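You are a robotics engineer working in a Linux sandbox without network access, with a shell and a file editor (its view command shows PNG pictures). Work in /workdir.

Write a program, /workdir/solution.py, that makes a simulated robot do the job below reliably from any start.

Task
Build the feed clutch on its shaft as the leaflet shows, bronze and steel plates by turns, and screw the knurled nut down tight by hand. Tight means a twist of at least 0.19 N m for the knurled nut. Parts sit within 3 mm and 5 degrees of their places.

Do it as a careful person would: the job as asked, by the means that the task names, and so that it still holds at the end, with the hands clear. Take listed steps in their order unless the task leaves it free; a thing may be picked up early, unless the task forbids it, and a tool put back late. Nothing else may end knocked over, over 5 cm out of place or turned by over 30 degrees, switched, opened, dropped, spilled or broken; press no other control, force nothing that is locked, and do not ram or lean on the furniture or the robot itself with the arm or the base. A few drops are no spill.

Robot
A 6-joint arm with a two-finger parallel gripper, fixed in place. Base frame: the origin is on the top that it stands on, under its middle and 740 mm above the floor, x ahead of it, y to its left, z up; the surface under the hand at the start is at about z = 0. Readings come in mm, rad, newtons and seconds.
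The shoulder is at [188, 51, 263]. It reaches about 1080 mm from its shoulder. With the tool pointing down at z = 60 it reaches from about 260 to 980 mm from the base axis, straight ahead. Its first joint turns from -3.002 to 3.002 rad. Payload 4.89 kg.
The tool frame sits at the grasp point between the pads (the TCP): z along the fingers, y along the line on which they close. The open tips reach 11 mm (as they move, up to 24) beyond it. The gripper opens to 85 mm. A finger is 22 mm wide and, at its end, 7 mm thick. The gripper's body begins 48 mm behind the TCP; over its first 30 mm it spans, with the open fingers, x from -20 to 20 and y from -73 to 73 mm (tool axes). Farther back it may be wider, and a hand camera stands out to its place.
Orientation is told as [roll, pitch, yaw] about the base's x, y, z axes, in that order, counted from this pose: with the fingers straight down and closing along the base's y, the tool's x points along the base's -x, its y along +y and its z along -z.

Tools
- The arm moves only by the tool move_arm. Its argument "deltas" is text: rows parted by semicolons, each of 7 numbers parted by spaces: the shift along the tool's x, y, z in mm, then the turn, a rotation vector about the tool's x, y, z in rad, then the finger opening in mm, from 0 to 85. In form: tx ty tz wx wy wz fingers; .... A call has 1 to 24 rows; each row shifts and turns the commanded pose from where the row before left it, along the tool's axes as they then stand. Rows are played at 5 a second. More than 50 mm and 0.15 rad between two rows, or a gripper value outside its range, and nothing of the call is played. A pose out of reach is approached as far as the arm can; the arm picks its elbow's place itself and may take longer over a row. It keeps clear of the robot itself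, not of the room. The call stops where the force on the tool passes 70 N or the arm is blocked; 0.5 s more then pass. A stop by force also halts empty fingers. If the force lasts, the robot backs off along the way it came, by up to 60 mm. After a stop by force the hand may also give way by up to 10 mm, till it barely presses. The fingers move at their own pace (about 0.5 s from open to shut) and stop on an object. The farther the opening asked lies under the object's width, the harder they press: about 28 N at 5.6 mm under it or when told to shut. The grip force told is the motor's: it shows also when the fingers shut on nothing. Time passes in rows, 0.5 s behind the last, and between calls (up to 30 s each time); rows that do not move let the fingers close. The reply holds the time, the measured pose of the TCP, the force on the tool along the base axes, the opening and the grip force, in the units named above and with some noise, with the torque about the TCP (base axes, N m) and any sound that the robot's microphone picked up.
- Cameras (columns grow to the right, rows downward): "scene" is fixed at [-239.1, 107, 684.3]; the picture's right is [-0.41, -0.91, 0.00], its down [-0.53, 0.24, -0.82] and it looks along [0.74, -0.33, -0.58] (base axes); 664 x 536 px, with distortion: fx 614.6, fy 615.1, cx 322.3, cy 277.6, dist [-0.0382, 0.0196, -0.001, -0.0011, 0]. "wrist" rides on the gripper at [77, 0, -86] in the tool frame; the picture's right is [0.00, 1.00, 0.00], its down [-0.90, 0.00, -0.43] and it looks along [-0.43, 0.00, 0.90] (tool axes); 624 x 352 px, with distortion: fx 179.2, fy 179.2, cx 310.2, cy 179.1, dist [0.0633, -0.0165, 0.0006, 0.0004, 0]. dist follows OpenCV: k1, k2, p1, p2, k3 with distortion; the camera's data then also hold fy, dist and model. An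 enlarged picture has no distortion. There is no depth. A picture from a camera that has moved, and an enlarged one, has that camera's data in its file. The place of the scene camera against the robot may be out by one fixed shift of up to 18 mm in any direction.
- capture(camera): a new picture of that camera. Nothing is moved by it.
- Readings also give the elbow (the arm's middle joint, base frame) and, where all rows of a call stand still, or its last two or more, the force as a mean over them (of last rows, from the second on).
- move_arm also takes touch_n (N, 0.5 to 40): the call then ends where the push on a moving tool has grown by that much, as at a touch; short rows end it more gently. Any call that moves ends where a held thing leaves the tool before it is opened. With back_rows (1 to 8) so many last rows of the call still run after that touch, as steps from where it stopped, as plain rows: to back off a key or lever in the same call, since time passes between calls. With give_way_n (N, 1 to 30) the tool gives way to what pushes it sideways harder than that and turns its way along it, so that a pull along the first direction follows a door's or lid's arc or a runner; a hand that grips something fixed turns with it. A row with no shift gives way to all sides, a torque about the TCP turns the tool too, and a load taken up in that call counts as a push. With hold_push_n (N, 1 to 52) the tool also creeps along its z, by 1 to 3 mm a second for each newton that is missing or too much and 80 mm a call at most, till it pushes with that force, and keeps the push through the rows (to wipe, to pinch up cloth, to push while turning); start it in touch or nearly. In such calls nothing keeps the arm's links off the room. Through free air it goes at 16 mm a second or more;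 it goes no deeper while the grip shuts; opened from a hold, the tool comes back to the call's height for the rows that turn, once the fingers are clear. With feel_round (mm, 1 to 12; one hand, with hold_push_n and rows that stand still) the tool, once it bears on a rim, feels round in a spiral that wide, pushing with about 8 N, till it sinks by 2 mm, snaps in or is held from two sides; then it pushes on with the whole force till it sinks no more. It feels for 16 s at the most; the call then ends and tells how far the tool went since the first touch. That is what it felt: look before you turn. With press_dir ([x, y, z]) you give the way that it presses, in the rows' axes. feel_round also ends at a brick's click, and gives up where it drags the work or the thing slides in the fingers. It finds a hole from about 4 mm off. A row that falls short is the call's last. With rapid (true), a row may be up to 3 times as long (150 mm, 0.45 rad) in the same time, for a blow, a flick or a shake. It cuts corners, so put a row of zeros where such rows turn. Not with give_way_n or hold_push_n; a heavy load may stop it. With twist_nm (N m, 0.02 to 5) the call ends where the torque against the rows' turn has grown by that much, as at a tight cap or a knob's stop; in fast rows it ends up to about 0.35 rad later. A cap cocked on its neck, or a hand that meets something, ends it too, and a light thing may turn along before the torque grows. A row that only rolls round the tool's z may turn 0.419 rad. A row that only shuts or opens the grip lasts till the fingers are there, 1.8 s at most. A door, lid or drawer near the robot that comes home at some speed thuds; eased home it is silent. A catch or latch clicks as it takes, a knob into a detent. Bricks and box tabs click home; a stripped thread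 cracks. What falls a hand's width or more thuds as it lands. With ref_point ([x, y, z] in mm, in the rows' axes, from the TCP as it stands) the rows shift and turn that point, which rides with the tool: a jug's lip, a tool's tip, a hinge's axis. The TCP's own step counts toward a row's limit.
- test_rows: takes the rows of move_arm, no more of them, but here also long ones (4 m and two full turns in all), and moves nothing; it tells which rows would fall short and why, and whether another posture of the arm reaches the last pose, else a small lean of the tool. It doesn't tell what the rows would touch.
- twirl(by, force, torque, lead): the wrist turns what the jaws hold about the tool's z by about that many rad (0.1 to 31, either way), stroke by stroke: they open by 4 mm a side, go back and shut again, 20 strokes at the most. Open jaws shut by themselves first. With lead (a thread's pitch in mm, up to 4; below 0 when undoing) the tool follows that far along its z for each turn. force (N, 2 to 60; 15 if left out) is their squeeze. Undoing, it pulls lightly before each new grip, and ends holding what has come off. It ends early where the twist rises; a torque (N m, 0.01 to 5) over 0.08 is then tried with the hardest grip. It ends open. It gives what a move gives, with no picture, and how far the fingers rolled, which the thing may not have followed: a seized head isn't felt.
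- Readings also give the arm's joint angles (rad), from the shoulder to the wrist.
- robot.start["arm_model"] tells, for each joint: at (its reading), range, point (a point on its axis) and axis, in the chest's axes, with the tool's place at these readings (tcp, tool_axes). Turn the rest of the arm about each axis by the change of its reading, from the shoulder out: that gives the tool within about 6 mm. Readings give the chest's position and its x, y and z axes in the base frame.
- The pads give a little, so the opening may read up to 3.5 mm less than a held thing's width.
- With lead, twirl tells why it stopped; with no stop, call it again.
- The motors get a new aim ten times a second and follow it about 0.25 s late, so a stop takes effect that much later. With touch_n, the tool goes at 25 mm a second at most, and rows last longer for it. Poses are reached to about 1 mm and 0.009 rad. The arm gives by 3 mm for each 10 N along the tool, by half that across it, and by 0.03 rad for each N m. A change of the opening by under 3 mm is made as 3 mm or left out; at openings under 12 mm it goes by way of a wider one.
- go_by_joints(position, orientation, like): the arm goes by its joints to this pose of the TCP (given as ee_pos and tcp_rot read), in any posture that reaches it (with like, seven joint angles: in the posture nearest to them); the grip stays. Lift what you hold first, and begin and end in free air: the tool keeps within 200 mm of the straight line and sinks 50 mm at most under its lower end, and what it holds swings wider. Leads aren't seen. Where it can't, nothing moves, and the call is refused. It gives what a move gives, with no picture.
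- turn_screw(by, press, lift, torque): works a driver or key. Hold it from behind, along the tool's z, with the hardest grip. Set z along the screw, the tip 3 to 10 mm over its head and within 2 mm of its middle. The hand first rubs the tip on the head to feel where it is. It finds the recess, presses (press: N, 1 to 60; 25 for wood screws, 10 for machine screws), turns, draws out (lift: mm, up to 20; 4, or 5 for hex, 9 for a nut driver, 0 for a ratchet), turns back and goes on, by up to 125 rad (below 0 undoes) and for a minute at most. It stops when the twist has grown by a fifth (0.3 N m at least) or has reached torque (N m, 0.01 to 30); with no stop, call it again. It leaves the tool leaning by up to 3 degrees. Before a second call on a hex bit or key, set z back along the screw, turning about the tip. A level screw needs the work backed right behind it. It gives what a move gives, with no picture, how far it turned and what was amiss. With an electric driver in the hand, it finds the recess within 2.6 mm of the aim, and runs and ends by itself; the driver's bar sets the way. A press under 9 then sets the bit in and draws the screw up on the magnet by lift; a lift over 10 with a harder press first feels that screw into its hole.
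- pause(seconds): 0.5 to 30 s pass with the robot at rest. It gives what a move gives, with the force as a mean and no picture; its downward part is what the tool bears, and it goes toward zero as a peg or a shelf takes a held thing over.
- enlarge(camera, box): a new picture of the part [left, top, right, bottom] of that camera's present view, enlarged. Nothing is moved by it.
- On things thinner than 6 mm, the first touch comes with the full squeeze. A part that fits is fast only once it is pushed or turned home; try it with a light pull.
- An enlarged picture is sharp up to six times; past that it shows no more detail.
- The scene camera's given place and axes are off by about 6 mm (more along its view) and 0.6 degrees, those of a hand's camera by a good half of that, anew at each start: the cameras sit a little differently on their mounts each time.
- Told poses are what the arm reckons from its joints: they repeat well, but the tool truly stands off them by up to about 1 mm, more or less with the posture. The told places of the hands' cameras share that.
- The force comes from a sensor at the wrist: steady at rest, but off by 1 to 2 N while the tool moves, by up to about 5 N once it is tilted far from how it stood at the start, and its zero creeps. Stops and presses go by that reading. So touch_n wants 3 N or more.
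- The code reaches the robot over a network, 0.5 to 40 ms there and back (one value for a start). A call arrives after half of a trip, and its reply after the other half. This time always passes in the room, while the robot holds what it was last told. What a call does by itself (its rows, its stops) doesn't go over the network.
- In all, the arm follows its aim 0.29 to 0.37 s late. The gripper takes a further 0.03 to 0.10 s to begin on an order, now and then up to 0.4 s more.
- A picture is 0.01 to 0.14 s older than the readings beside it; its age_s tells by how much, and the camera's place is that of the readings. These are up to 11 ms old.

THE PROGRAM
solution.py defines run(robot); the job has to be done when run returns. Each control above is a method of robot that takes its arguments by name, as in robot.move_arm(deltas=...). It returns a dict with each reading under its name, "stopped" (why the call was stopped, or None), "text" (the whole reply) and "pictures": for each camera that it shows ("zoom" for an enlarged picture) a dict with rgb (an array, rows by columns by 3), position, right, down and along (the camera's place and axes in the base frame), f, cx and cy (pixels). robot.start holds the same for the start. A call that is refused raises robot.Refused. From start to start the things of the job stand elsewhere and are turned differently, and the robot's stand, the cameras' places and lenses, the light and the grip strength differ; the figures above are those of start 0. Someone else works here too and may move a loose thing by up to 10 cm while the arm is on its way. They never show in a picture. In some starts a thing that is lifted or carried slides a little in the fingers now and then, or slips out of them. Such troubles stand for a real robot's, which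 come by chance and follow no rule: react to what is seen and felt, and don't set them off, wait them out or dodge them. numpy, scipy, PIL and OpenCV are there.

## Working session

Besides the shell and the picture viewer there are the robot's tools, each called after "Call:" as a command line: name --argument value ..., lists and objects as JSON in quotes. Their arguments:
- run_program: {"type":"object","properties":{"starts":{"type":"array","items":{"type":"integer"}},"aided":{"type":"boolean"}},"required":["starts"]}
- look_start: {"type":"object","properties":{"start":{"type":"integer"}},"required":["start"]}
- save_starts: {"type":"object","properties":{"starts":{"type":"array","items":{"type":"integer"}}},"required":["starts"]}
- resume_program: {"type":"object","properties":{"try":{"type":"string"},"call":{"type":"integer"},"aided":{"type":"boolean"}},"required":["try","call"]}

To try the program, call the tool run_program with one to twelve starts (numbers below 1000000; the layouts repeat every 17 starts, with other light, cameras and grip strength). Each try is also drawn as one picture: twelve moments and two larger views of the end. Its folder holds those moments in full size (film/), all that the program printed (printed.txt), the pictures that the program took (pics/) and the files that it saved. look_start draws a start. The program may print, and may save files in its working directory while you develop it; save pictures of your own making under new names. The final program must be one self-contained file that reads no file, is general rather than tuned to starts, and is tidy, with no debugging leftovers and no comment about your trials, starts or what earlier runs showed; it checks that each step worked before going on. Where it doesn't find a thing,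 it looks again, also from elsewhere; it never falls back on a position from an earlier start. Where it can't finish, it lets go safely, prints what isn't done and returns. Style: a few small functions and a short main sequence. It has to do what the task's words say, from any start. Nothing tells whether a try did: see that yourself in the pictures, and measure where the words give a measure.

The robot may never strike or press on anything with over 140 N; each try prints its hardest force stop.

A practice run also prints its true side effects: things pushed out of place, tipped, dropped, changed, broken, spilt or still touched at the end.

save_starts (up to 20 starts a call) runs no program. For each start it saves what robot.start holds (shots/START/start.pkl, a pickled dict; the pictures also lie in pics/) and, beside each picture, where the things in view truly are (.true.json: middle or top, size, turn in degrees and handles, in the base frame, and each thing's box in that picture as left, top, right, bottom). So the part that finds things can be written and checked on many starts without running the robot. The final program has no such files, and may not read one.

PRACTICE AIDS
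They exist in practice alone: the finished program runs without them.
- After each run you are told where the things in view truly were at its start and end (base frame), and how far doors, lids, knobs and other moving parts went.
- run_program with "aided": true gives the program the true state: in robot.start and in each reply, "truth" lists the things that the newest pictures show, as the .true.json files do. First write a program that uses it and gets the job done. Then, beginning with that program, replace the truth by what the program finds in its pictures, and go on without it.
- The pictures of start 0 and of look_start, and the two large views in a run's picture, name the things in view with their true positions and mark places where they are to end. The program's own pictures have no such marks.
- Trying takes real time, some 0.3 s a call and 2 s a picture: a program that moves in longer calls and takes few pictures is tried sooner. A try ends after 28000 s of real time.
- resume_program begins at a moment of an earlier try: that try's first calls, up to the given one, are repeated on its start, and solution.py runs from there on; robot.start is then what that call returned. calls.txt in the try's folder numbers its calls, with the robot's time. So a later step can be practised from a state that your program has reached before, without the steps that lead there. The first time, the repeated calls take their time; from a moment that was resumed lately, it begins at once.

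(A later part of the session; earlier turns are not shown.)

```bash
cd /workdir && cat src/a_geometry.py src/b_shapes.py src/c_vision.py
```

```text
"""Builds the feed clutch on its shaft and screws the knurled nut down tight.

Every part is found with the wrist camera by fitting its edges, measured again
in the fingers, threaded on the shaft under a force limit and checked on its
seat. Lengths are in mm, angles in rad, poses are 4x4 matrices in the base frame.
"""
from collections import Counter
from dataclasses import dataclass
from itertools import product

import cv2
import numpy as np
from numpy.linalg import inv, norm
from scipy.optimize import least_squares
from scipy.spatial.transform import Rotation

cv2.setNumThreads(1)

DEG = np.pi / 180
UP = np.array([0.0, 0.0, 1.0])


class Setback(Exception):
    """A step did not work and may be tried again."""


# ------------------------------------------------------------------ geometry

def pose(place=(0, 0, 0), turn=(0, 0, 0)):
    matrix = np.eye(4)
    matrix[:3, :3] = cv2.Rodrigues(np.array(turn, float))[0]
    matrix[:3, 3] = place
    return matrix


def spin(angle):
    return pose(turn=(0, 0, angle))


def raised(frame, height):
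    return pose((0, 0, height)) @ frame


def carry(frame, points):
    return np.asarray(points) @ frame[:3, :3].T + frame[:3, 3]


def turn_of(frame):
    return Rotation.from_matrix(frame[:3, :3]).as_rotvec()


def tilt_of(frame):
    return np.arccos(np.clip(frame[2, 2], -1, 1))


def yaw_of(frame):
    return np.arctan2(frame[1, 0] - frame[0, 1], frame[0, 0] + frame[1, 1])


def upright(frame):
    return pose(frame[:3, 3], (0, 0, yaw_of(frame)))


def nudged(frame, change):
    """The frame shifted, and turned about its own origin, in the outer axes."""
    return pose(frame[:3, 3] + change[:3], change[3:]) @ pose(-frame[:3, 3]) @ frame


def offset(frame, origin):
    """The shift and the turn by which the origin has to be nudged to become the frame."""
    return np.r_[frame[:3, 3] - origin[:3, 3], turn_of(frame @ inv(origin))]


def at_height(frames, z):
    frames = frames.copy()
    frames[..., 2, 3] = z
    return frames


def unit(vectors):
    return vectors / np.maximum(norm(vectors, axis=-1, keepdims=True), 1e-9)


def apart(a, b):
    """The level distance between two points."""
    return norm((a - b)[..., :2], axis=-1)


def heading(angle):
    return np.array([np.cos(angle), np.sin(angle), 0.0])


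# -------------------------------------------------------------------- shapes

def arc(radius, start, end):
    angles = np.linspace(start, end, int(abs(end - start) / (6 * DEG)) + 2)
    return radius * np.stack([np.cos(angles), np.sin(angles)], 1)


def circle(radius):
    return arc(radius, 0, 2 * np.pi)[:-1]


def rotated(outline, angle):
    return outline @ spin(angle)[:2, :2].T


def toothed(radius, tip, width, count):
    half, pitch = np.arcsin(width / 2 / radius), 2 * np.pi / count
    piece = np.vstack([[(tip, -width / 2), (tip, width / 2)], arc(radius, half, pitch - half)])
    return np.vstack([rotated(piece, i * pitch) for i in range(count)])


def flatted(radius, across):
    half = np.arccos(across / 2 / radius)
    return np.vstack([arc(radius, half, np.pi - half), arc(radius, np.pi + half, 2 * np.pi - half)])


def sector(inner, outer, start, end):
    return np.vstack([arc(outer, start, end), arc(inner, end, start)])


def oblong(length, width, corner):
    middles = [(1, 1), (-1, 1), (-1, -1), (1, -1)] * np.array([length / 2 - corner, width / 2 - corner])
    return np.vstack([m + arc(corner, i * np.pi / 2, (i + 1) * np.pi / 2)[::3] for i, m in enumerate(middles)])


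class Shape:
    """A solid made of upright prisms, each given as (foot, top, outline[, hole]).

    Rounded or bevelled ends are left off, by the same height at the foot and at the top. Without
    `creases` only edges that hide something show; a `dark` one shows only against its background.
    """

    CELL = 0.5

    def __init__(self, *prisms, creases=True, dark=False):
        self.creases, self.dark = creases, dark
        self.height = max(prism[1] for prism in prisms) + min(prism[0] for prism in prisms)
        self.radius = max(norm(prism[2], axis=1).max() for prism in prisms)
        self.corner = np.array([-self.radius, -self.radius, 0.0]) - 2 * self.CELL
        side = int(2 * self.radius / self.CELL) + 5
        self.solid = np.zeros((side, side, int(self.height / self.CELL) + 5), bool)
        self.walls = []
        for foot, top, outline, *hole in prisms:
            face = np.zeros((side, side), np.uint8)
            loops = [((loop - self.corner[:2]) / self.CELL)[:, ::-1] for loop in (outline, *hole)]
            cv2.fillPoly(face, [np.int32(loop * 16) for loop in loops], 1, shift=4)
            core = cv2.erode(face, np.ones((3, 3))) > 0
            self.solid[core, int(foot / self.CELL) + 3:int(top / self.CELL) + 2] = True
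            self.walls += [(foot, top, *self._spread(loop)) for loop in (outline, *(h[::-1] for h in hole))]
        self.rims = np.vstack([np.c_[xy, np.full(len(xy), z)] for *heights, xy, _ in self.walls for z in heights])
        cells = np.argwhere(self.solid)
        self.body = self.corner + self.CELL * cells[::len(cells) // 300]
        self.ends = [(self._wall_ends(xy, normal, top + 1), self._wall_ends(xy, normal, foot - 1))
                     for foot, top, xy, normal in self.walls]

    @staticmethod
    def _spread(loop):
        """Evenly spaced points round a loop, and the outward normal at each."""
        closed = np.vstack([loop, loop[:1]])
        sides = np.diff(closed, axis=0)
        run = np.r_[0, np.cumsum(norm(sides, axis=1))]
        count = int(np.clip(run[-1] / 1.3, 30, 140))
        at = (np.arange(count) + 0.5) * run[-1] / count
        points = np.stack([np.interp(at, run, closed[:, i]) for i in (0, 1)], 1)
        return points, unit(sides[np.searchsorted(run, at) - 1]) @ [[0, -1], [1, 0]]

    def _wall_ends(self, xy, normal, z):
        """Where a wall does not simply go on as the wall of the prism at height z."""
        within, beyond = (self.contains(np.c_[xy + d * normal, np.full(len(xy), z)]) for d in (-1.3, 0.6))
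        return ~within | beyond

    def contains(self, points):
        cells = np.clip((points - self.corner) / self.CELL + 0.5, 0, np.array(self.solid.shape) - 1).astype(int)
        return self.solid[cells[..., 0], cells[..., 1], cells[..., 2]]

    def edges(self, eye):
        """Points on the edges that face an eye in the shape's frame, and their directions."""
        points, along = [], []
        for (foot, top, xy, normal), ends in zip(self.walls, self.ends):
            facing = ((eye[:2] - xy) * normal).sum(1) > 0
            tangent = np.c_[-normal[:, 1], normal[:, 0], np.zeros(len(xy))]
            for z, open_face, real in zip((top, foot), (eye[2] > top, eye[2] < foot), ends):
                shown = real & ((facing | open_face) if self.creases else (facing != open_face))
                points.append(np.c_[xy[shown], np.full(shown.sum(), z)])
                along.append(tangent[shown])
            flanks = np.where(facing[:, None], xy, np.roll(xy, 1, 0))[facing != np.roll(facing, 1)]
            for flank, z in product(flanks, np.arange(foot + 2, top - 1, 2.0)):
                points.append([[*flank, z]])
                along.append([UP])
        return np.vstack(points), np.vstack(along)


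SHAFT_SEAT, THREAD_TOP, SHAFT_TOP = 34.0, 130.5, 134.0
DOUBLE_D = flatted(8.3, 13.7)
RING = Shape((0.6, 3.4, circle(16.92), circle(8.25)), creases=False)
DRUM_WALL = [(10, 43.5, sector(26.7, 30.9, 20.2 * DEG, 69.8 * DEG)), (43.5, 47, sector(28.1, 30.9, 25 * DEG, 65 * DEG))]
DRUM = Shape((0, 10, circle(28), circle(8.3)),
             *[(foot, top, rotated(wall, i * np.pi / 2)) for i in range(4) for foot, top, wall in DRUM_WALL], dark=True)
HUB = Shape((0, 4, circle(25), DOUBLE_D), (4, 37.5, toothed(12, 15, 5, 6), DOUBLE_D), (37.5, 42, circle(12), DOUBLE_D))
BRONZE = Shape((0.35, 3.15, toothed(25.8, 30.5, 15.2, 4), circle(16)))
STEEL = Shape((0.35, 2.45, circle(25), toothed(12.5, 15.7, 6.3, 6)))
PRESSURE = Shape((0, 10.1, circle(24.6), circle(12.5)), (10.1, 13, circle(22), circle(8.3)))
SPRING = Shape((2.2, 20.8, circle(15.8), circle(9.4)), creases=False)
COLLAR = Shape((0.65, 4.35, circle(16.92), circle(6.2)), creases=False)
NUT = Shape((1.1, 12.9, circle(18.05), circle(6.3)), creases=False)
STAND = Shape((0, 12, oblong(120, 84, 6)), (12, 26, circle(22)), (26, 29, circle(10)), (29, 32, circle(12)),
              *[(12, 13.5, circle(7.2) + xy) for xy in product((-48, 48), (-30, 30))],
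              (32, 112, flatted(8, 13)), (112, THREAD_TOP, circle(5.6)), (THREAD_TOP, SHAFT_TOP, circle(4.9)))
BOARD = Shape((0, 14, oblong(280, 260, 6)))


def shades(rgb):
    """Lightness, red over green and green over blue, all as logarithms."""
    red, green, blue = np.moveaxis(np.log(rgb + 8), -1, 0)
    return np.stack([(red + green + blue) / 3, red - green, green - blue], -1)


def likeness(colours, tint, spread):
    return np.exp(-(((colours[..., 1:] - tint) / spread) ** 2).sum(-1)).astype(np.float32)


@dataclass(eq=False)
class Kind:
    """What is known of one kind of part beforehand."""
    name: str
    shape: Shape
    rise: float                      # how much higher the next part sits
    width: float                     # between the fingers
    grips: tuple                     # (height of the grip on the part, length of finger beyond it), best first
    lean: float = 1.0                # degrees that the hand may lean while it sets the part on the shaft
    ways: list = range(0, 360, 15)   # directions in which the fingers may close on it
    folds: int = 0                   # it looks the same so many times in a turn; 0 if round
    reversible: bool = True          # it may go on either way up
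    tint: tuple = (0.03, 0.03)       # red over green and green over blue, against the grey bench
    light: tuple = (-0.3, 9)         # range of its lightness, likewise
    plain: float = 0.4               # how plainly it shows on what it lies on, at the least

    def suits(self, colours, shadow=0.0, sheen=0.0):
        """How well these shades agree with the kind's own, from 0 to 1."""
        lit = (colours[..., 0] > self.light[0] - shadow) & (colours[..., 0] < self.light[1] + sheen)
        return lit * likeness(colours, self.tint, 0.14 + 0.2 * self.tint[1] ** 2)


ON_DRUM_WALLS = [wall + aside for wall in range(45, 360, 90) for aside in (0, -13, 13)]
THRUST_RING = Kind("thrust ring", RING, 4, 34, ((2, 4), (2, 1.4)), 40, tint=(0.23, 0.73), light=(-0.7, 9))
CLUTCH_DRUM = Kind("clutch drum", DRUM, 10, 61, ((36, 10), (40, 7), (30, 3)), 40, ON_DRUM_WALLS, 4, False,
                   light=(-9, -0.35))
SPLINED_HUB = Kind("splined hub", HUB, 4, 30, ((31, 6), (22, 4)), 40, range(0, 360, 30), 2, False,
                   tint=(0.07, 0.09), light=(-0.3, -0.05), plain=0.22)
BRONZE_PLATE = Kind("bronze plate", BRONZE, 3.5, 61, ((1.75, 3.75), (1.75, 1.2)), 25, range(0, 360, 90), 4,
                    tint=(0.44, 0.67), light=(-0.7, 9))
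STEEL_PLATE = Kind("steel plate", STEEL, 2.8, 50, ((1.4, 3.2), (1.4, 2.0), (1.4, 0.9)), folds=6, plain=0.3)
PRESSURE_PLATE = Kind("pressure plate", PRESSURE, 13, 49, ((7, 3), (0, 4.5)), reversible=False,
                      light=(-9, -0.2), plain=0.45)
CLUTCH_SPRING = Kind("clutch spring", SPRING, 23, 31, ((13, 8), (16, 6), (19, 4)), 40,
                     tint=(0.23, 1.12), light=(-1.2, 9), plain=0.25)
SPRING_COLLAR = Kind("spring collar", COLLAR, 5, 34, ((2.5, 2.5), (2.5, 1.8)), plain=0.45)
KNURLED_NUT = Kind("knurled nut", NUT, 14, 35, ((7, 4.5), (10, 3.5), (11.5, 2)), light=(-9, -0.2))
ORDER = [THRUST_RING, CLUTCH_DRUM, SPLINED_HUB, *[BRONZE_PLATE, STEEL_PLATE] * 4, BRONZE_PLATE,
         PRESSURE_PLATE, CLUTCH_SPRING, SPRING_COLLAR, KNURLED_NUT]


@dataclass(eq=False)
class Part:
    kind: Kind
    frame: np.ndarray

    @property
    def middle(self):
        return carry(self.frame, UP * self.kind.shape.height / 2)

    def block(self, margin=3.0):
        return post(self.frame, self.kind.shape.radius, self.kind.shape.height, margin)

    def hides(self, points):
        return self.kind.shape.contains(carry(inv(self.frame), points))
# -------------------------------------------------------------------- vision

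CAMERA = pose((77, 0, -86), (0, -25.5 * DEG, 0)) @ spin(np.pi / 2)
SIGHT_STEPS = np.r_[0.9:8:0.9, 8:60:2.0, 60:130:5.0, 130:180:8.0]


class View:
    """An undistorted picture. `blockers` tell which points lie in things that may hide others."""

    def __init__(self, picture, mount_error=np.eye(4), blockers=()):
        axes = np.stack([picture["right"], picture["down"], picture["along"]], 1)
        self.told = pose(picture["position"], Rotation.from_matrix(axes).as_rotvec())
        self.camera = self.told @ mount_error
        self.focal, self.centre = picture["f"], np.array([picture["cx"], picture["cy"]])
        self.rgb = np.float32(picture["rgb"])
        self.size = np.array(self.rgb.shape[1::-1])
        self.blockers = list(blockers)
        smooth = np.log(cv2.GaussianBlur(self.rgb, (0, 0), 1.1) + 16)
        self.slopes = [cv2.Sobel(smooth, -1, *order, scale=1 / 8) for order in ((1, 0), (0, 1))]
        self.faint = max(0.02, 4 * np.median(norm(self.slopes[0], axis=2)))
        for slope in self.slopes:
            slope[:4] = slope[-4:] = slope[:, :4] = slope[:, -4:] = 0
        self.directional = None

    @property
    def eye(self):
        return self.camera[:3, 3]

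    def project(self, points, camera=None):
        local = carry(inv(self.camera if camera is None else camera), points)
        return self.centre + self.focal * local[..., :2] / np.maximum(local[..., 2:], 10)

    def pixels_per_mm(self, point):
        return self.focal / max(carry(inv(self.camera), point)[2], 50)

    @staticmethod
    def sample(image, pixels):
        return cv2.remap(image, np.float32(pixels), None, cv2.INTER_LINEAR)

    def shows(self, points, *blockers):
        """Which of the points have nothing in front of them."""
        rays = points[:, None] + SIGHT_STEPS[:, None] * unit(self.eye - points)[:, None]
        return ~np.any([blocker(rays).any(1) for blocker in (*self.blockers, *blockers)], 0)

    def shade_of(self, shape, frame):
        """The middling shade of the picture where the shape shows."""
        points = carry(frame, shape.body)
        shown = self.shows(points)
        return np.median(shades(self.sample(self.rgb, self.project(points[shown | ~shown.any()])[None])[0]), 0)

    def outline(self, shape, frame):
        """The shape's visible edge points, their pixels and their normals in the picture."""
        eye = carry(inv(frame), self.eye)
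        points, along = shape.edges(eye)
        pixels = self.project(carry(frame, points))
        step = self.project(carry(frame, points + along)) - pixels
        keep = self.shows(carry(frame, points), lambda rays: shape.contains(carry(inv(frame), rays)))
        if shape.dark:
            keep &= ~shape.contains(points[:, None] - SIGHT_STEPS[:, None] * unit(eye - points)[:, None]).any(1)
        keep &= norm(step, axis=1) > 0.25 * self.pixels_per_mm(frame[:3, 3])
        return points[keep], pixels[keep], unit(step[keep]) @ [[0, -1], [1, 0]]

    def contrast(self, slope_x, slope_y, normal_x, normal_y):
        across = norm(slope_x * normal_x + slope_y * normal_y, axis=-1)
        return np.maximum(across - norm(slope_x * normal_y - slope_y * normal_x, axis=-1), 0)

    def match(self, shape, frame, reach):
        """For each edge point the nearest clear edge within `reach` mm: point, pixel, normal, weight."""
        points, pixels, normals = self.outline(shape, frame)
        if len(points) < 10:
            return points, pixels, normals, np.zeros(len(points))
        span = max(2.0, reach * self.pixels_per_mm(frame[:3, 3]))
        offsets = np.linspace(-span, span, 2 * int(2 * span) + 1)
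        line = pixels[:, None] + offsets[:, None] * normals[:, None]
        power = self.contrast(*(self.sample(s, line) for s in self.slopes), *normals.T[:, :, None, None])
        before, middle, after = power[:, :-2], power[:, 1:-1], power[:, 2:]
        weight = (middle > before) * (middle >= after) * middle ** 2 / (middle ** 2 + self.faint ** 2)
        best = np.arange(len(points)), (weight * np.sqrt(middle) * np.exp(-(offsets[1:-1] / span) ** 2)).argmax(1)
        vertex = (after - before)[best] / np.maximum(2 * (2 * middle - before - after)[best], 1e-9)
        shift = offsets[1:-1][best[1]] + np.clip(vertex, -1, 1) * (offsets[1] - offsets[0])
        return points, pixels + shift[:, None] * normals, normals, weight[best]

    def slide(self, shape, frame, reach):
        """Shifts the shape across the picture to where its edges fit best: (score, frame)."""
        if self.directional is None:
            powers = [self.contrast(*self.slopes, *np.float32(heading(i * np.pi / 8)[:2])) for i in range(8)]
            powers = [cv2.dilate(p ** 2 / (p ** 2 + np.float32(self.faint) ** 2), np.ones((3, 3))) for p in powers]
            self.directional = np.stack([cv2.GaussianBlur(p, (0, 0), 1.6) for p in powers])
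        _, pixels, normals = self.outline(shape, frame)
        if len(pixels) < 20:
            return 0.0, frame
        every = len(pixels) // 130 + 1
        bins = np.int32(np.round(np.arctan2(normals[::every, 1], normals[::every, 0]) * 8 / np.pi)) % 8
        scale = self.pixels_per_mm(frame[:3, 3])
        steps = np.arange(-int(reach * scale / 3), int(reach * scale / 3) + 1) * 3
        columns, rows = (np.clip(np.int32(np.round(pixels[::every, i]))[:, None] + steps, 0, self.size[i] - 1)
                         for i in (0, 1))
        scores = self.directional[bins[:, None, None], rows[:, :, None], columns[:, None, :]].mean(0)
        row, column = np.unravel_index(scores.argmax(), scores.shape)
        target = self.project(frame[:3, 3]) + (steps[column], steps[row])
        ray = self.camera[:3, :3] @ np.r_[(target - self.centre) / self.focal, 1]
        moved = frame.copy()
        moved[:3, 3] = self.eye + ray * (frame[2, 3] - self.eye[2]) / ray[2]
        return scores.max(), moved

    def misfit(self, matches, frame, camera=None):
        """Distances in pixels between the projected edge points and the edges matched to them."""
        points, pixels, normals, _ = matches
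        return ((self.project(carry(frame, points), camera) - pixels) * normals).sum(1)


def share_that_fits(fits, normals):
    """The share of edge points that fit, counted down where these all run the same way."""
    return 2 * np.sqrt(abs(np.linalg.det(normals.T * fits @ normals))) / max(len(fits), 20)


def refine(shape, frame, views, slack, reaches=(2.0, 1.2, 0.7, 0.5)):
    """Fits the shape's pose to the edges in the views: (score in the view that fits worst, frame).

    `slack` holds how far each of the three shifts and turns is expected to be off.
    The further views may be shifted a little against the first, as the arm errs.
    """
    slack = np.r_[slack, [0.6] * 3 * (len(views) > 1)]
    change, probes = np.zeros(len(slack)), np.diag(np.repeat((0.01, 0.0005, 0.01), 3)[:len(slack)])

    def frames(trial):
        first = nudged(frame, trial[:6])
        return [first] + [pose(trial[6:]) @ first for _ in views[1:]]

    def misses(trial):
        return np.concatenate([v.misfit(m, f) / s for v, m, f, s in zip(views, matches, frames(trial), scales)])

    scales = [view.pixels_per_mm(frame[:3, 3]) for view in views]
    for reach in reaches:
        matches = [view.match(shape, seen, reach) for view, seen in zip(views, frames(change))]
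        weight = np.concatenate([m[3] for m in matches])
        if len(weight) < 20:
            return 0.0, frame
        miss = misses(change)
        slope = np.stack([(misses(change + probe) - miss) / probe.sum() for probe in probes], 1)
        step = 0 * change
        for _ in range(6):
            trust = weight / (1 + ((miss + slope @ step) / (0.35 * reach)) ** 2) ** 2 / reach ** 2
            step = -np.linalg.solve(slope.T * trust @ slope + np.diag(slack ** -2),
                                    slope.T * trust @ miss + change / slack ** 2)
        change = change + step
    fits = np.split(weight * np.exp(-((miss + slope @ step) / 0.5) ** 2), np.cumsum([len(m[3]) for m in matches]))
    return min(share_that_fits(fit, m[2]) for fit, m in zip(fits, matches)), frames(change)[0]


def search(shape, guesses, view, reach, slack, keep=4):
    """The best fit that can be reached from any of the guessed poses."""
    slid = sorted((view.slide(shape, guess, reach) for guess in guesses), key=lambda fit: -fit[0])
    return max((refine(shape, frame, [view], slack) for _, frame in slid[:keep]), key=lambda fit: fit[0])


def fit_part(kind, guesses, view, reach, slack):
    """Fits a part to the view from guessed poses, turning it, and rocking it while that helps: (score, frame)."""
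    shape = kind.shape
    score, frame = search(shape, guesses, view, reach, slack, keep=5)
    if kind.folds and score > 0.15:
        turns = np.arange(0, 2 * np.pi / kind.folds, 10 * DEG)
        score, frame = search(shape, [frame @ spin(turn) for turn in turns], view, 3, slack, keep=3)
    rocks = [pose(turn=tilt * DEG * heading(way * DEG)) for tilt in (6, 13) for way in range(0, 360, 45)]
    while slack[3] > 0.1 and 0.15 < score < 0.5:
        other, rocked = search(shape, [frame @ rock for rock in rocks], view, 8, slack)
        if other < score + 0.01:
            break
        score, frame = other, rocked
    return score, frame


def fit_in_views(kind, guesses, views, slack):
    """Fits a part to each view by itself, then to all at once from where the lines of sight cross."""
    fits = [fit_part(kind, guesses, view, 20, slack) for view in views]
    if len(views) == 1:
        return fits[0]
    parts = [Part(kind, frame) for _, frame in fits]
    rays = [unit(part.middle - view.eye) for part, view in zip(parts, views)]
    across = [1.001 * np.eye(3) - np.outer(ray, ray) for ray in rays]
    middle = np.linalg.solve(sum(across), sum(matrix @ part.middle for matrix, part in zip(across, parts)))
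    starts = [pose(middle - Part(kind, frame).middle) @ frame for frame in (*(fit[1] for fit in fits), *guesses)]
    others = sorted(starts[2:], key=lambda start: -sum(view.slide(kind.shape, start, 1)[0] for view in views))
    return max((refine(kind.shape, start, views, slack) for start in (fits[0][1], *starts[:2], *others[:3])),
               key=lambda fit: fit[0])
```

```bash
cd /workdir && cat src/d_arm.py src/e_plan.py
```

```text
# ------------------------------------------------------ the arm and its room

AXIS = np.array([60.0, 0.0, 0.0])
MAST = np.array([-55.0, -165.0, 0.0])
SHOULDER_Z, UPPER_ARM, FOREARM = 263.0, 425.0, 392.0
WRIST_ASIDE, WRIST_LINK, TOOL_LENGTH = 134.0, 100.0, 242.0
TOOL_DOWN = pose(turn=(0, np.pi, 0))
CHANCE = np.random.default_rng(0)


def tip_reach(opening):
    """How far the fingertips stand beyond the TCP."""
    return np.interp(opening, (0, 20, 35, 50, 60, 70, 85), (23.9, 24.2, 23.1, 20.9, 18.9, 16.4, 11.1))


def hand_balls(opening):
    """Balls (x, y, z, radius in the tool frame) that fill out fingers, gripper, camera and flange."""
    pad, tip = opening / 2, tip_reach(opening)
    half = [(x, pad + 3.5, tip - 3.5, 3.5) for x in (-8, 0, 8)]
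    half += [(x, pad + 6, tip - back, 6) for x in (-5.5, 5.5) for back in (12, 22, 32)]
    half += [(x, pad + out, tip - 50, 12) for x in (-7, 7) for out in (8, 21)]
    half += [(0, 0.6 * pad + 34, -62, 17), (0, 48, -84, 18), (0, 20, -70, 21), (0, 22, -110, 18),
             (-47, 12, -90, 16), (-47, 12, -108, 16), (82, 9, -92, 19)]
    middle = [(x, 0, -59, 11) for x in (-9, 0, 9)] + [(-21, 0, -110, 18), (21, 0, -110, 18), (52, 0, -110, 10)]
    middle += [(0, 0, z, 45) for z in (-140, -175, -210, -245, -265)]
    return np.vstack([half, np.multiply(half, (1, -1, 1, 1)), middle])


def in_fingers(tool, opening):
    """A test for points that lie in the fingers or in the gripper's body."""
    def test(points):
        x, y, z = np.moveaxis(np.abs(carry(inv(tool), points) - (0, 0, tip_reach(opening) - 200)), -1, 0)
        fingers = (y > opening / 2 - 1) & (y < opening / 2 + 16) & (x < 12.5) & (z < 201)
        return fingers | (y < 75) & (x < 21) & (z < 162) & ((y > opening / 2 - 8) | (z < 135))
    return test


def bearing_of(place):
    return np.arctan2(place[1] - AXIS[1], place[0] - AXIS[0])


def wrist_axes(places, z_axes):
    """For tool places and directions: the wrist's middle, and the arm's forward, side and wrist-link axes."""
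    wrist = places - TOOL_LENGTH * z_axes
    x, y, _ = (wrist - AXIS).T
    bearing = np.arctan2(y, x) - np.arcsin(np.minimum(WRIST_ASIDE / np.hypot(x, y), 1))
    forward = np.stack([np.cos(bearing), np.sin(bearing), 0 * bearing], 1)
    side = np.cross(UP, forward)
    return wrist, forward, side, unit(np.cross(z_axes, side))


def roll_of(tools):
    """The angle of the last joint at these tool poses."""
    link = wrist_axes(tools[:, :3, 3], tools[:, :3, 2])[3]
    x_axes = tools[:, :3, 0]
    return np.arctan2((x_axes * np.cross(link, tools[:, :3, 2])).sum(1), -(x_axes * link).sum(1))


def tools_at(places, z_axes, rolls):
    link = wrist_axes(places, z_axes)[3]
    x_axes = np.sin(rolls)[:, None] * np.cross(link, z_axes) - np.cos(rolls)[:, None] * link
    tools = np.tile(np.eye(4), (len(places), 1, 1))
    tools[:, :3] = np.stack([x_axes, np.cross(z_axes, x_axes), z_axes, places], 2)
    return tools


def posture(tools):
    """For tool poses: how far within reach each is, and balls that fill out wrist and forearm."""
    wrist, forward, side, link = wrist_axes(tools[:, :3, 3], tools[:, :3, 2])
    knee = wrist - WRIST_LINK * link
    out, up = ((knee - AXIS) * forward).sum(1), knee[:, 2] - SHOULDER_Z
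    span = np.hypot(out, up)
    bend = np.clip((span ** 2 + UPPER_ARM ** 2 - FOREARM ** 2) / (2 * span * UPPER_ARM), -1, 1)
    lift = np.arctan2(up, out) + np.arccos(bend)
    elbow = AXIS + SHOULDER_Z * UP + UPPER_ARM * (np.cos(lift)[:, None] * forward + np.sin(lift)[:, None] * UP)
    end = knee - WRIST_ASIDE * side
    centres = [wrist - d * link for d in (50, 100, 125)] + [knee - d * side for d in (50, 90, 134, 160)]
    centres += [end + share * (elbow - end) for share in (0.12, 0.25, 0.4, 0.55, 0.7, 0.85, 1)]
    centres = np.stack(centres, 1)
    spare = np.minimum.reduce([UPPER_ARM + FOREARM - 4 - span, span - 155, out - 110,
                               apart(centres, MAST).min(1) - 92, 200 * (3.0 - np.abs(roll_of(tools))),
                               200 * (0.85 - np.abs((side * tools[:, :3, 2]).sum(1)))])
    return spare, np.concatenate([centres, np.full(centres.shape[:2] + (1,), 46.0)], 2)


@dataclass
class Block:
    """An obstacle: a box about its frame's origin, its upright corners rounded by `rounding`."""
    frame: np.ndarray
    half: tuple
    rounding: float = 0.0
    margin: float = 0.0

    def distance(self, points, level=False):
        """How far the points lie outside it, or with `level` outside its ground plan."""
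        def outside(a, b):
            return np.hypot(np.maximum(a, 0), np.maximum(b, 0)) + np.minimum(np.maximum(a, b), 0)

        x, y, z = np.moveaxis(np.abs(carry(inv(self.frame), points)) - self.half, -1, 0)
        beside = outside(x, y) - self.rounding
        return (beside if level else outside(beside, z)) - self.margin

    def contains(self, points):
        return self.distance(points) < -self.margin


def post(frame, radius, height, margin=0.0):
    return Block(frame @ pose((0, 0, height / 2)), (0, 0, height / 2), radius, margin)


TABLE = Block(pose((0, 0, -500)), (3000, 3000, 500))
ROBOT_FOOT = [Block(pose((-50, -52, 83.7)), (202, 164.5, 17), margin=3), post(pose(AXIS), 80, 330)]


def clearance(tools, balls, blocks):
    """For each tool pose the least gap between the blocks and the arm with these balls on its tool."""
    spare, arm = posture(tools)
    centres = np.einsum("nij,kj->nki", tools[:, :3, :3], balls[:, :3]) + tools[:, None, :3, 3]
    centres = np.concatenate([centres, arm[..., :3]], 1)
    radii = np.r_[balls[:, 3], arm[0, :, 3]]
    gaps = np.min([(block.distance(centres) - radii).min(1) for block in blocks], 0)
    return np.where(spare < 0, spare - 100, gaps)


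def straight(start, goal, step=45.0):
    """Poses along a straight line, the goal included."""
    change = offset(goal, start)
    count = int(max(norm(change[:3]) / step, norm(change[3:]) / 0.14)) + 1
    return [nudged(start, change * (i + 1) / count) for i in range(count)]


def swing(start, goal):
    """Poses along a curve round the robot that keeps the last joint within its range."""
    ends = np.stack([start, goal])
    x, y, z = (ends[:, :3, 3] - AXIS).T
    states = np.c_[np.hypot(x, y), np.arctan2(y, x), z, roll_of(ends), ends[:, :3, 2]]
    for count in range(1, 200):
        radius, bearing, z, roll, *z_axes = np.linspace(*states, count + 1).T
        places = AXIS + np.stack([radius * np.cos(bearing), radius * np.sin(bearing), z], 1)
        tools = tools_at(places, unit(np.stack(z_axes, 1)), roll)
        steps = inv(tools[:-1]) @ tools[1:]
        turns = Rotation.from_matrix(steps[:, :3, :3]).magnitude()
        if norm(steps[:, :3, 3], axis=1).max() < 47 and turns.max() < 0.142:
            return list(tools[1:])
    raise Setback("there is no smooth way between two poses")


def looking_down(place, yaw):
    return pose(place, (0, 0, yaw)) @ TOOL_DOWN


def overhead(tool, height, least_radius=0):
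    """The pose above this one, drawn in or out till it is in reach."""
    radius = max(apart(tool[:3, 3], AXIS), least_radius)
    radii = np.maximum(radius + np.array(sorted(range(-300, 200, 15), key=abs)), 180)
    places = AXIS + radii[:, None] * heading(bearing_of(tool[:3, 3])) + max(height, tool[2, 3]) * UP
    tools = tools_at(places, np.tile(tool[:3, 2], (len(places), 1)), np.repeat(roll_of(tool[None]), len(places)))
    return tools[np.argmax(posture(tools)[0] > 3)]


def stepped_out(tool):
    """The pose itself, or a chance one nearby that is higher up and perhaps more upright."""
    size = CHANCE.choice((0, 0, 0, 25, 60, 130))
    place = tool[:3, 3] + size * (heading(CHANCE.uniform(0, 2 * np.pi)) + CHANCE.uniform(0.2, 1.2) * UP)
    z_axis = unit(tool[:3, 2] - CHANCE.choice((0, size / 25)) * UP)
    return tools_at(place[None], z_axis[None], roll_of(tool[None]))[0]


def ways(start, goal):
    """Ways between two poses as (room to be kept, corners): first straight up, across and down, then with detours."""
    plain = list(product((0, 420), (0, 120, 190, 260, 340, 420)))
    for room, (radius, height) in product((22, 8, 1), plain):
        yield room, [start, overhead(start, height, radius), overhead(goal, height, radius), goal]
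    for room in np.repeat((8, 1), 300):
        first, last, (radius, height) = stepped_out(start), stepped_out(goal), CHANCE.choice(plain)
        yield room, [start, first, overhead(first, height, radius), overhead(last, height, radius), last, goal]


class Arm:
    """Moves the tool by poses. `held` is the part in the fingers, with its pose in the tool frame."""

    def __init__(self, robot):
        self.robot, self.lens = robot, robot.start["pictures"]["wrist"]
        self.opening, self.held = 85.0, None
        self.mount_error = np.eye(4)
        self.note(robot.start)
        self.aim = self.goal = self.tool
        self.failures = []

    def note(self, reply):
        self.tool = pose(reply["ee_pos"], Rotation.from_euler("xyz", reply["tcp_rot"]).as_rotvec()) @ TOOL_DOWN
        self.gap, self.twist = reply["finger_gap"], reply["ft_torque"][2]
        self.stopped = reply.get("stopped") or ""

    def carried(self):
        """The held part with its pose in the base frame."""
        return Part(self.held.kind, self.tool @ self.held.frame)

    def play(self, tools, **options):
        """Goes through the poses; tells whether it got to the end without a stop."""
        for first in range(0, len(tools), 24):
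            rows = []
            for tool in tools[first:first + 24]:
                step, self.aim = inv(self.aim) @ tool, tool
                rows.append(" ".join(f"{v:.5f}" for v in (*step[:3, 3], *turn_of(step), self.opening)))
            self.note(self.robot.move_arm(deltas="; ".join(rows), **options))
            short = self.stopped or norm((self.tool - self.aim)[:3, 3]) > 6
            if "left the tool" in self.stopped:
                self.gap = self.robot.pause(seconds=1)["finger_gap"]
            self.aim = nudged(self.aim, offset(self.tool, self.aim) * (1 if short else 0.3))
            if self.held and self.gap < self.held.kind.width - 12:
                name, self.held = self.held.kind.name, None
                raise Setback(f"the {name} slipped out of the fingers")
            if short:
                return False
        return True

    def line(self, goal, step=45.0, **options):
        return self.play(straight(self.aim, goal, step), **options)

    def settle(self, goal):
        """Goes to a goal in free air and takes out what is left of the arm's error there."""
        for _ in range(4):
            self.line(goal)
            if apart(self.tool[:3, 3], goal[:3, 3]) < 0.5 and abs((self.tool - goal)[2, 3]) < 1:
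                break
            self.aim = nudged(self.aim, 0.5 * offset(self.tool, self.aim))

    def press(self, force, centre, turn=0.0):
        """Presses down lightly, and meanwhile turns about an upright axis as long as that goes easily."""
        angles = np.linspace(0, turn, int(abs(turn) / 0.035) + 4)[1:]
        options = dict(twist_nm=0.12) if turn else {}
        self.play([pose(centre, angle * UP) @ pose(-centre) @ self.aim for angle in angles],
                  hold_push_n=force, press_dir=(-self.aim[2, :3]).tolist(), **options)
        self.aim = self.tool

    def twirl(self, **options):
        self.note(self.robot.twirl(**options))
        self.aim, self.opening = self.tool, self.gap

    def grip(self, opening):
        self.opening = float(np.clip(opening, 0, 85))
        self.play([self.aim])

    def let_go(self, spare):
        self.held = None
        self.grip(self.gap + spare)

    def balls(self):
        """Balls that fill out the hand and what it holds, in the tool frame."""
        if self.held is None:
            return np.vstack([hand_balls(self.gap), hand_balls(self.opening)])
        rims = carry(self.held.frame, self.held.kind.shape.rims[::12])
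        return np.vstack([hand_balls(self.gap), np.c_[rims, np.ones(len(rims))]])

    def route(self, goal, blocks):
        """Poses that lead to the goal with as much room as can be had, or None."""
        balls = self.balls()
        ends = clearance(np.stack([self.aim, goal]), balls, blocks)
        for room, corners in ways(self.aim, goal):
            legs = [swing(a, b) for a, b in zip(corners, corners[1:]) if not np.allclose(a, b, atol=0.01)]
            tools = [tool for leg in legs for tool in leg + leg[-1:]][:-1] or [goal]
            fine = np.array([t for a, b in zip([self.aim] + tools, tools) for t in straight(a, b, 12)])
            away = [norm(fine[:, :3, 3] - end[:3, 3], axis=1) for end in (self.aim, goal)]
            wanted = np.minimum(*(gap - 2 + 0.1 * distance for gap, distance in zip(ends, away)))
            if (clearance(fine, balls, blocks) > np.minimum(wanted, room)).all():
                return tools
        return None

    def effort(self, tools):
        """How unwelcome poses are: for rolling the wrist, and for being like one at which a step failed."""
        rolls = roll_of(tools)
        effort = np.abs(rolls - roll_of(self.aim[None])) + np.abs(rolls) + 9 * (np.abs(rolls) > 2.6)
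        for failed in self.failures:
            near = norm((tools - failed)[:, :3, 3], axis=1) < 70
            effort += 12 * near * (norm((tools - failed)[:, :3, :3], axis=(1, 2)) < 0.6)
        return effort

    def travel(self, goal, blocks):
        """Goes to the goal round the blocks."""
        self.goal, tools = goal, self.route(goal, blocks)
        if tools is None:
            raise Setback("there is no free way to the next pose")
        if not self.play(tools):
            raise Setback(f"the arm did not get to its next pose ({self.stopped or 'out of reach'})")

    def picture(self, box, blockers=()):
        zoom = self.robot.enlarge(camera="wrist", box=[int(round(v)) for v in box])["pictures"]["zoom"]
        return View(zoom, self.mount_error, [in_fingers(self.tool, self.gap), *blockers])

    def panorama(self):
        """Two pictures that span the camera's view ahead of the fingers."""
        rows, columns = self.lens["rgb"].shape[:2]
        return [self.picture((left * columns, 0, (left + 0.58) * columns, 0.58 * rows)) for left in (0, 0.42)]

    def close_up(self, point, radius, blockers=()):
        """An enlarged picture of the ball with this radius about the point."""
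        size, focal = np.array(self.lens["rgb"].shape[1::-1]), self.lens["f"]
        x, y, z = carry(inv(self.tool @ CAMERA), point)
        half = np.clip(focal * radius * norm((x, y, z)) / z ** 2 / size[1], 1 / 12, 1 / 2) * size
        middle = np.clip((self.lens["cx"] + focal * x / z, self.lens["cy"] + focal * y / z), half, size - half)
        return self.picture(np.r_[middle - half, middle + half], blockers)

# ------------------------------------------------------ the bench from above

WOOD_TINT = np.array([0.21, 0.35])
BLUE_TINT = np.array([-0.61, -0.46])


def bench_grey(colours):
    """The shade of the grey bench among those of a picture."""
    grey = np.abs(colours[..., 1] + colours[..., 2]) < 0.22
    if grey.sum() < 100:
        return np.median(colours.reshape(-1, 3), 0)
    return np.r_[np.percentile(colours[grey, 0], 30), np.median(colours[grey, 1:], 0)]


class Plan:
    """A square grid on a level plane, on which pictures are seen as from straight above."""

    def __init__(self, centre, half, cell, z):
        steps = np.arange(-half, half + cell, cell)
        x, y = np.meshgrid(centre[0] + steps, centre[1] + steps)
        self.points, self.cell = np.stack([x, y, np.full(x.shape, z)], -1), cell

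    def covered(self, view):
        pixels = view.project(self.points)
        return ((pixels > 1) & (pixels < view.size - 2)).all(-1)

    def paint(self, view, hidden=np.False_):
        """The view's shades with the grey bench as zero, and where it has any."""
        pixels, seen = view.project(self.points), self.covered(view) & ~hidden
        colours = shades(view.sample(cv2.GaussianBlur(view.rgb, (0, 0), 0.7), pixels))
        return (colours - bench_grey(colours[seen | ~seen.any()])) * seen[..., None], seen

    def blend(self, views, feature):
        """A feature of the shades, averaged over the views with more weight on the nearer ones."""
        total, weights = 0, 1e-12
        for view in views:
            colours, seen = self.paint(view)
            weight = seen * (500 / norm(self.points - view.eye, axis=-1)) ** 4
            total, weights = total + weight * feature(colours), weights + weight
        return np.float32(total / weights)

    def kernel_axes(self, half, angle=0.0):
        steps = np.arange(-int(half / self.cell), int(half / self.cell) + 1) * self.cell
        return np.moveaxis(rotated(np.stack(np.meshgrid(steps, steps), -1), -angle), -1, 0)

    @staticmethod
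    def stands_out(values, inside, around):
        return cv2.filter2D(values, -1, np.float32(inside / inside.sum() - around / around.sum()))

    def peaks(self, scores, least, apart):
        """The cells with the best scores, best first and some way apart."""
        scores, cells = scores.copy(), []
        while scores.max() > least and len(cells) < 20:
            cells.append(np.unravel_index(scores.argmax(), scores.shape))
            scores[norm(self.points - self.points[cells[-1]], axis=-1) < apart] = least
        return cells

    def oblongs(self, values, length, width, least, within=np.inf, open_back=False):
        """Frames of oblongs in which the values exceed those round them, and their scores."""
        angles = np.arange(0, 360 if open_back else 180, 3) * DEG
        scores = []
        for angle in angles:
            x, y = self.kernel_axes(np.hypot(length, width) / 2 + 35, angle)
            beyond = np.maximum(np.abs(x) - length / 2, np.abs(y) - width / 2)
            around = (beyond > 0) & (beyond < 25) & ((y < 0) | (not open_back))
            scores.append(self.stands_out(values, beyond <= 0, around))
        best, turn = np.max(scores, 0), angles[np.argmax(scores, 0)]
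        best[apart(self.points, self.points.mean((0, 1))) > within] = least
        return [(best[cell], pose((*self.points[cell][:2], 0), (0, 0, turn[cell])))
                for cell in self.peaks(best, least, max(length, width))]


def woody(colours):
    return likeness(colours, WOOD_TINT * 1.15, 0.25)


def stand_guesses(views):
    """Poses of blue plates, those amid wood and away from white paper first."""
    plan = Plan(AXIS, 1100, 6, 12)
    wood = cv2.GaussianBlur(plan.blend(views, woody), (0, 0), 200 / plan.cell)
    paper = cv2.blur(plan.blend(views, lambda colours: colours[..., 0] > 0.4), (25, 25))
    blue = plan.blend(views, lambda colours: likeness(colours, BLUE_TINT, 0.4))
    return [frame for _, frame in plan.oblongs(blue * np.sqrt(wood / wood.max()) * (1 - paper), 120, 84, 0.1)]


def sightings(view, plan, kinds, hidden):
    """Patches that have the colour and size of a kind of part: (strength, kind, place)."""
    colours, seen = plan.paint(view, hidden)
    ground = cv2.medianBlur(np.uint8(np.clip(colours * 100 + 128, 0, 255)), int(60 / plan.cell) * 2 + 1) / 100 - 1.28
    odd = np.clip(norm((colours - ground) * (1, 2, 2), axis=-1) / 0.3 - 0.3, 0, 1) * seen
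    light = np.float32(colours[..., 0])
    mottled = np.clip(np.abs(light - cv2.GaussianBlur(light, (0, 0), 4 / plan.cell)) / 0.08 - 0.3, 0, 1)
    mottled *= cv2.erode(np.uint8(seen & (np.abs(colours[..., 1] + colours[..., 2]) < 0.3)), np.ones((3, 3)))
    radii = np.hypot(*plan.kernel_axes(45))
    whole = cv2.erode(np.uint8(plan.covered(view)), np.uint8(radii < 25))
    found = []
    for kind in kinds:
        values = np.float32(mottled if kind is SPLINED_HUB else odd * kind.suits(colours))
        beyond = radii - kind.shape.radius
        scores = plan.stands_out(values, beyond < 0, (beyond > 3) & (beyond < 12)) * whole
        found += [(scores[cell], kind, plan.points[cell]) for cell in plan.peaks(scores, kind.plain, 45)]
    return found
```

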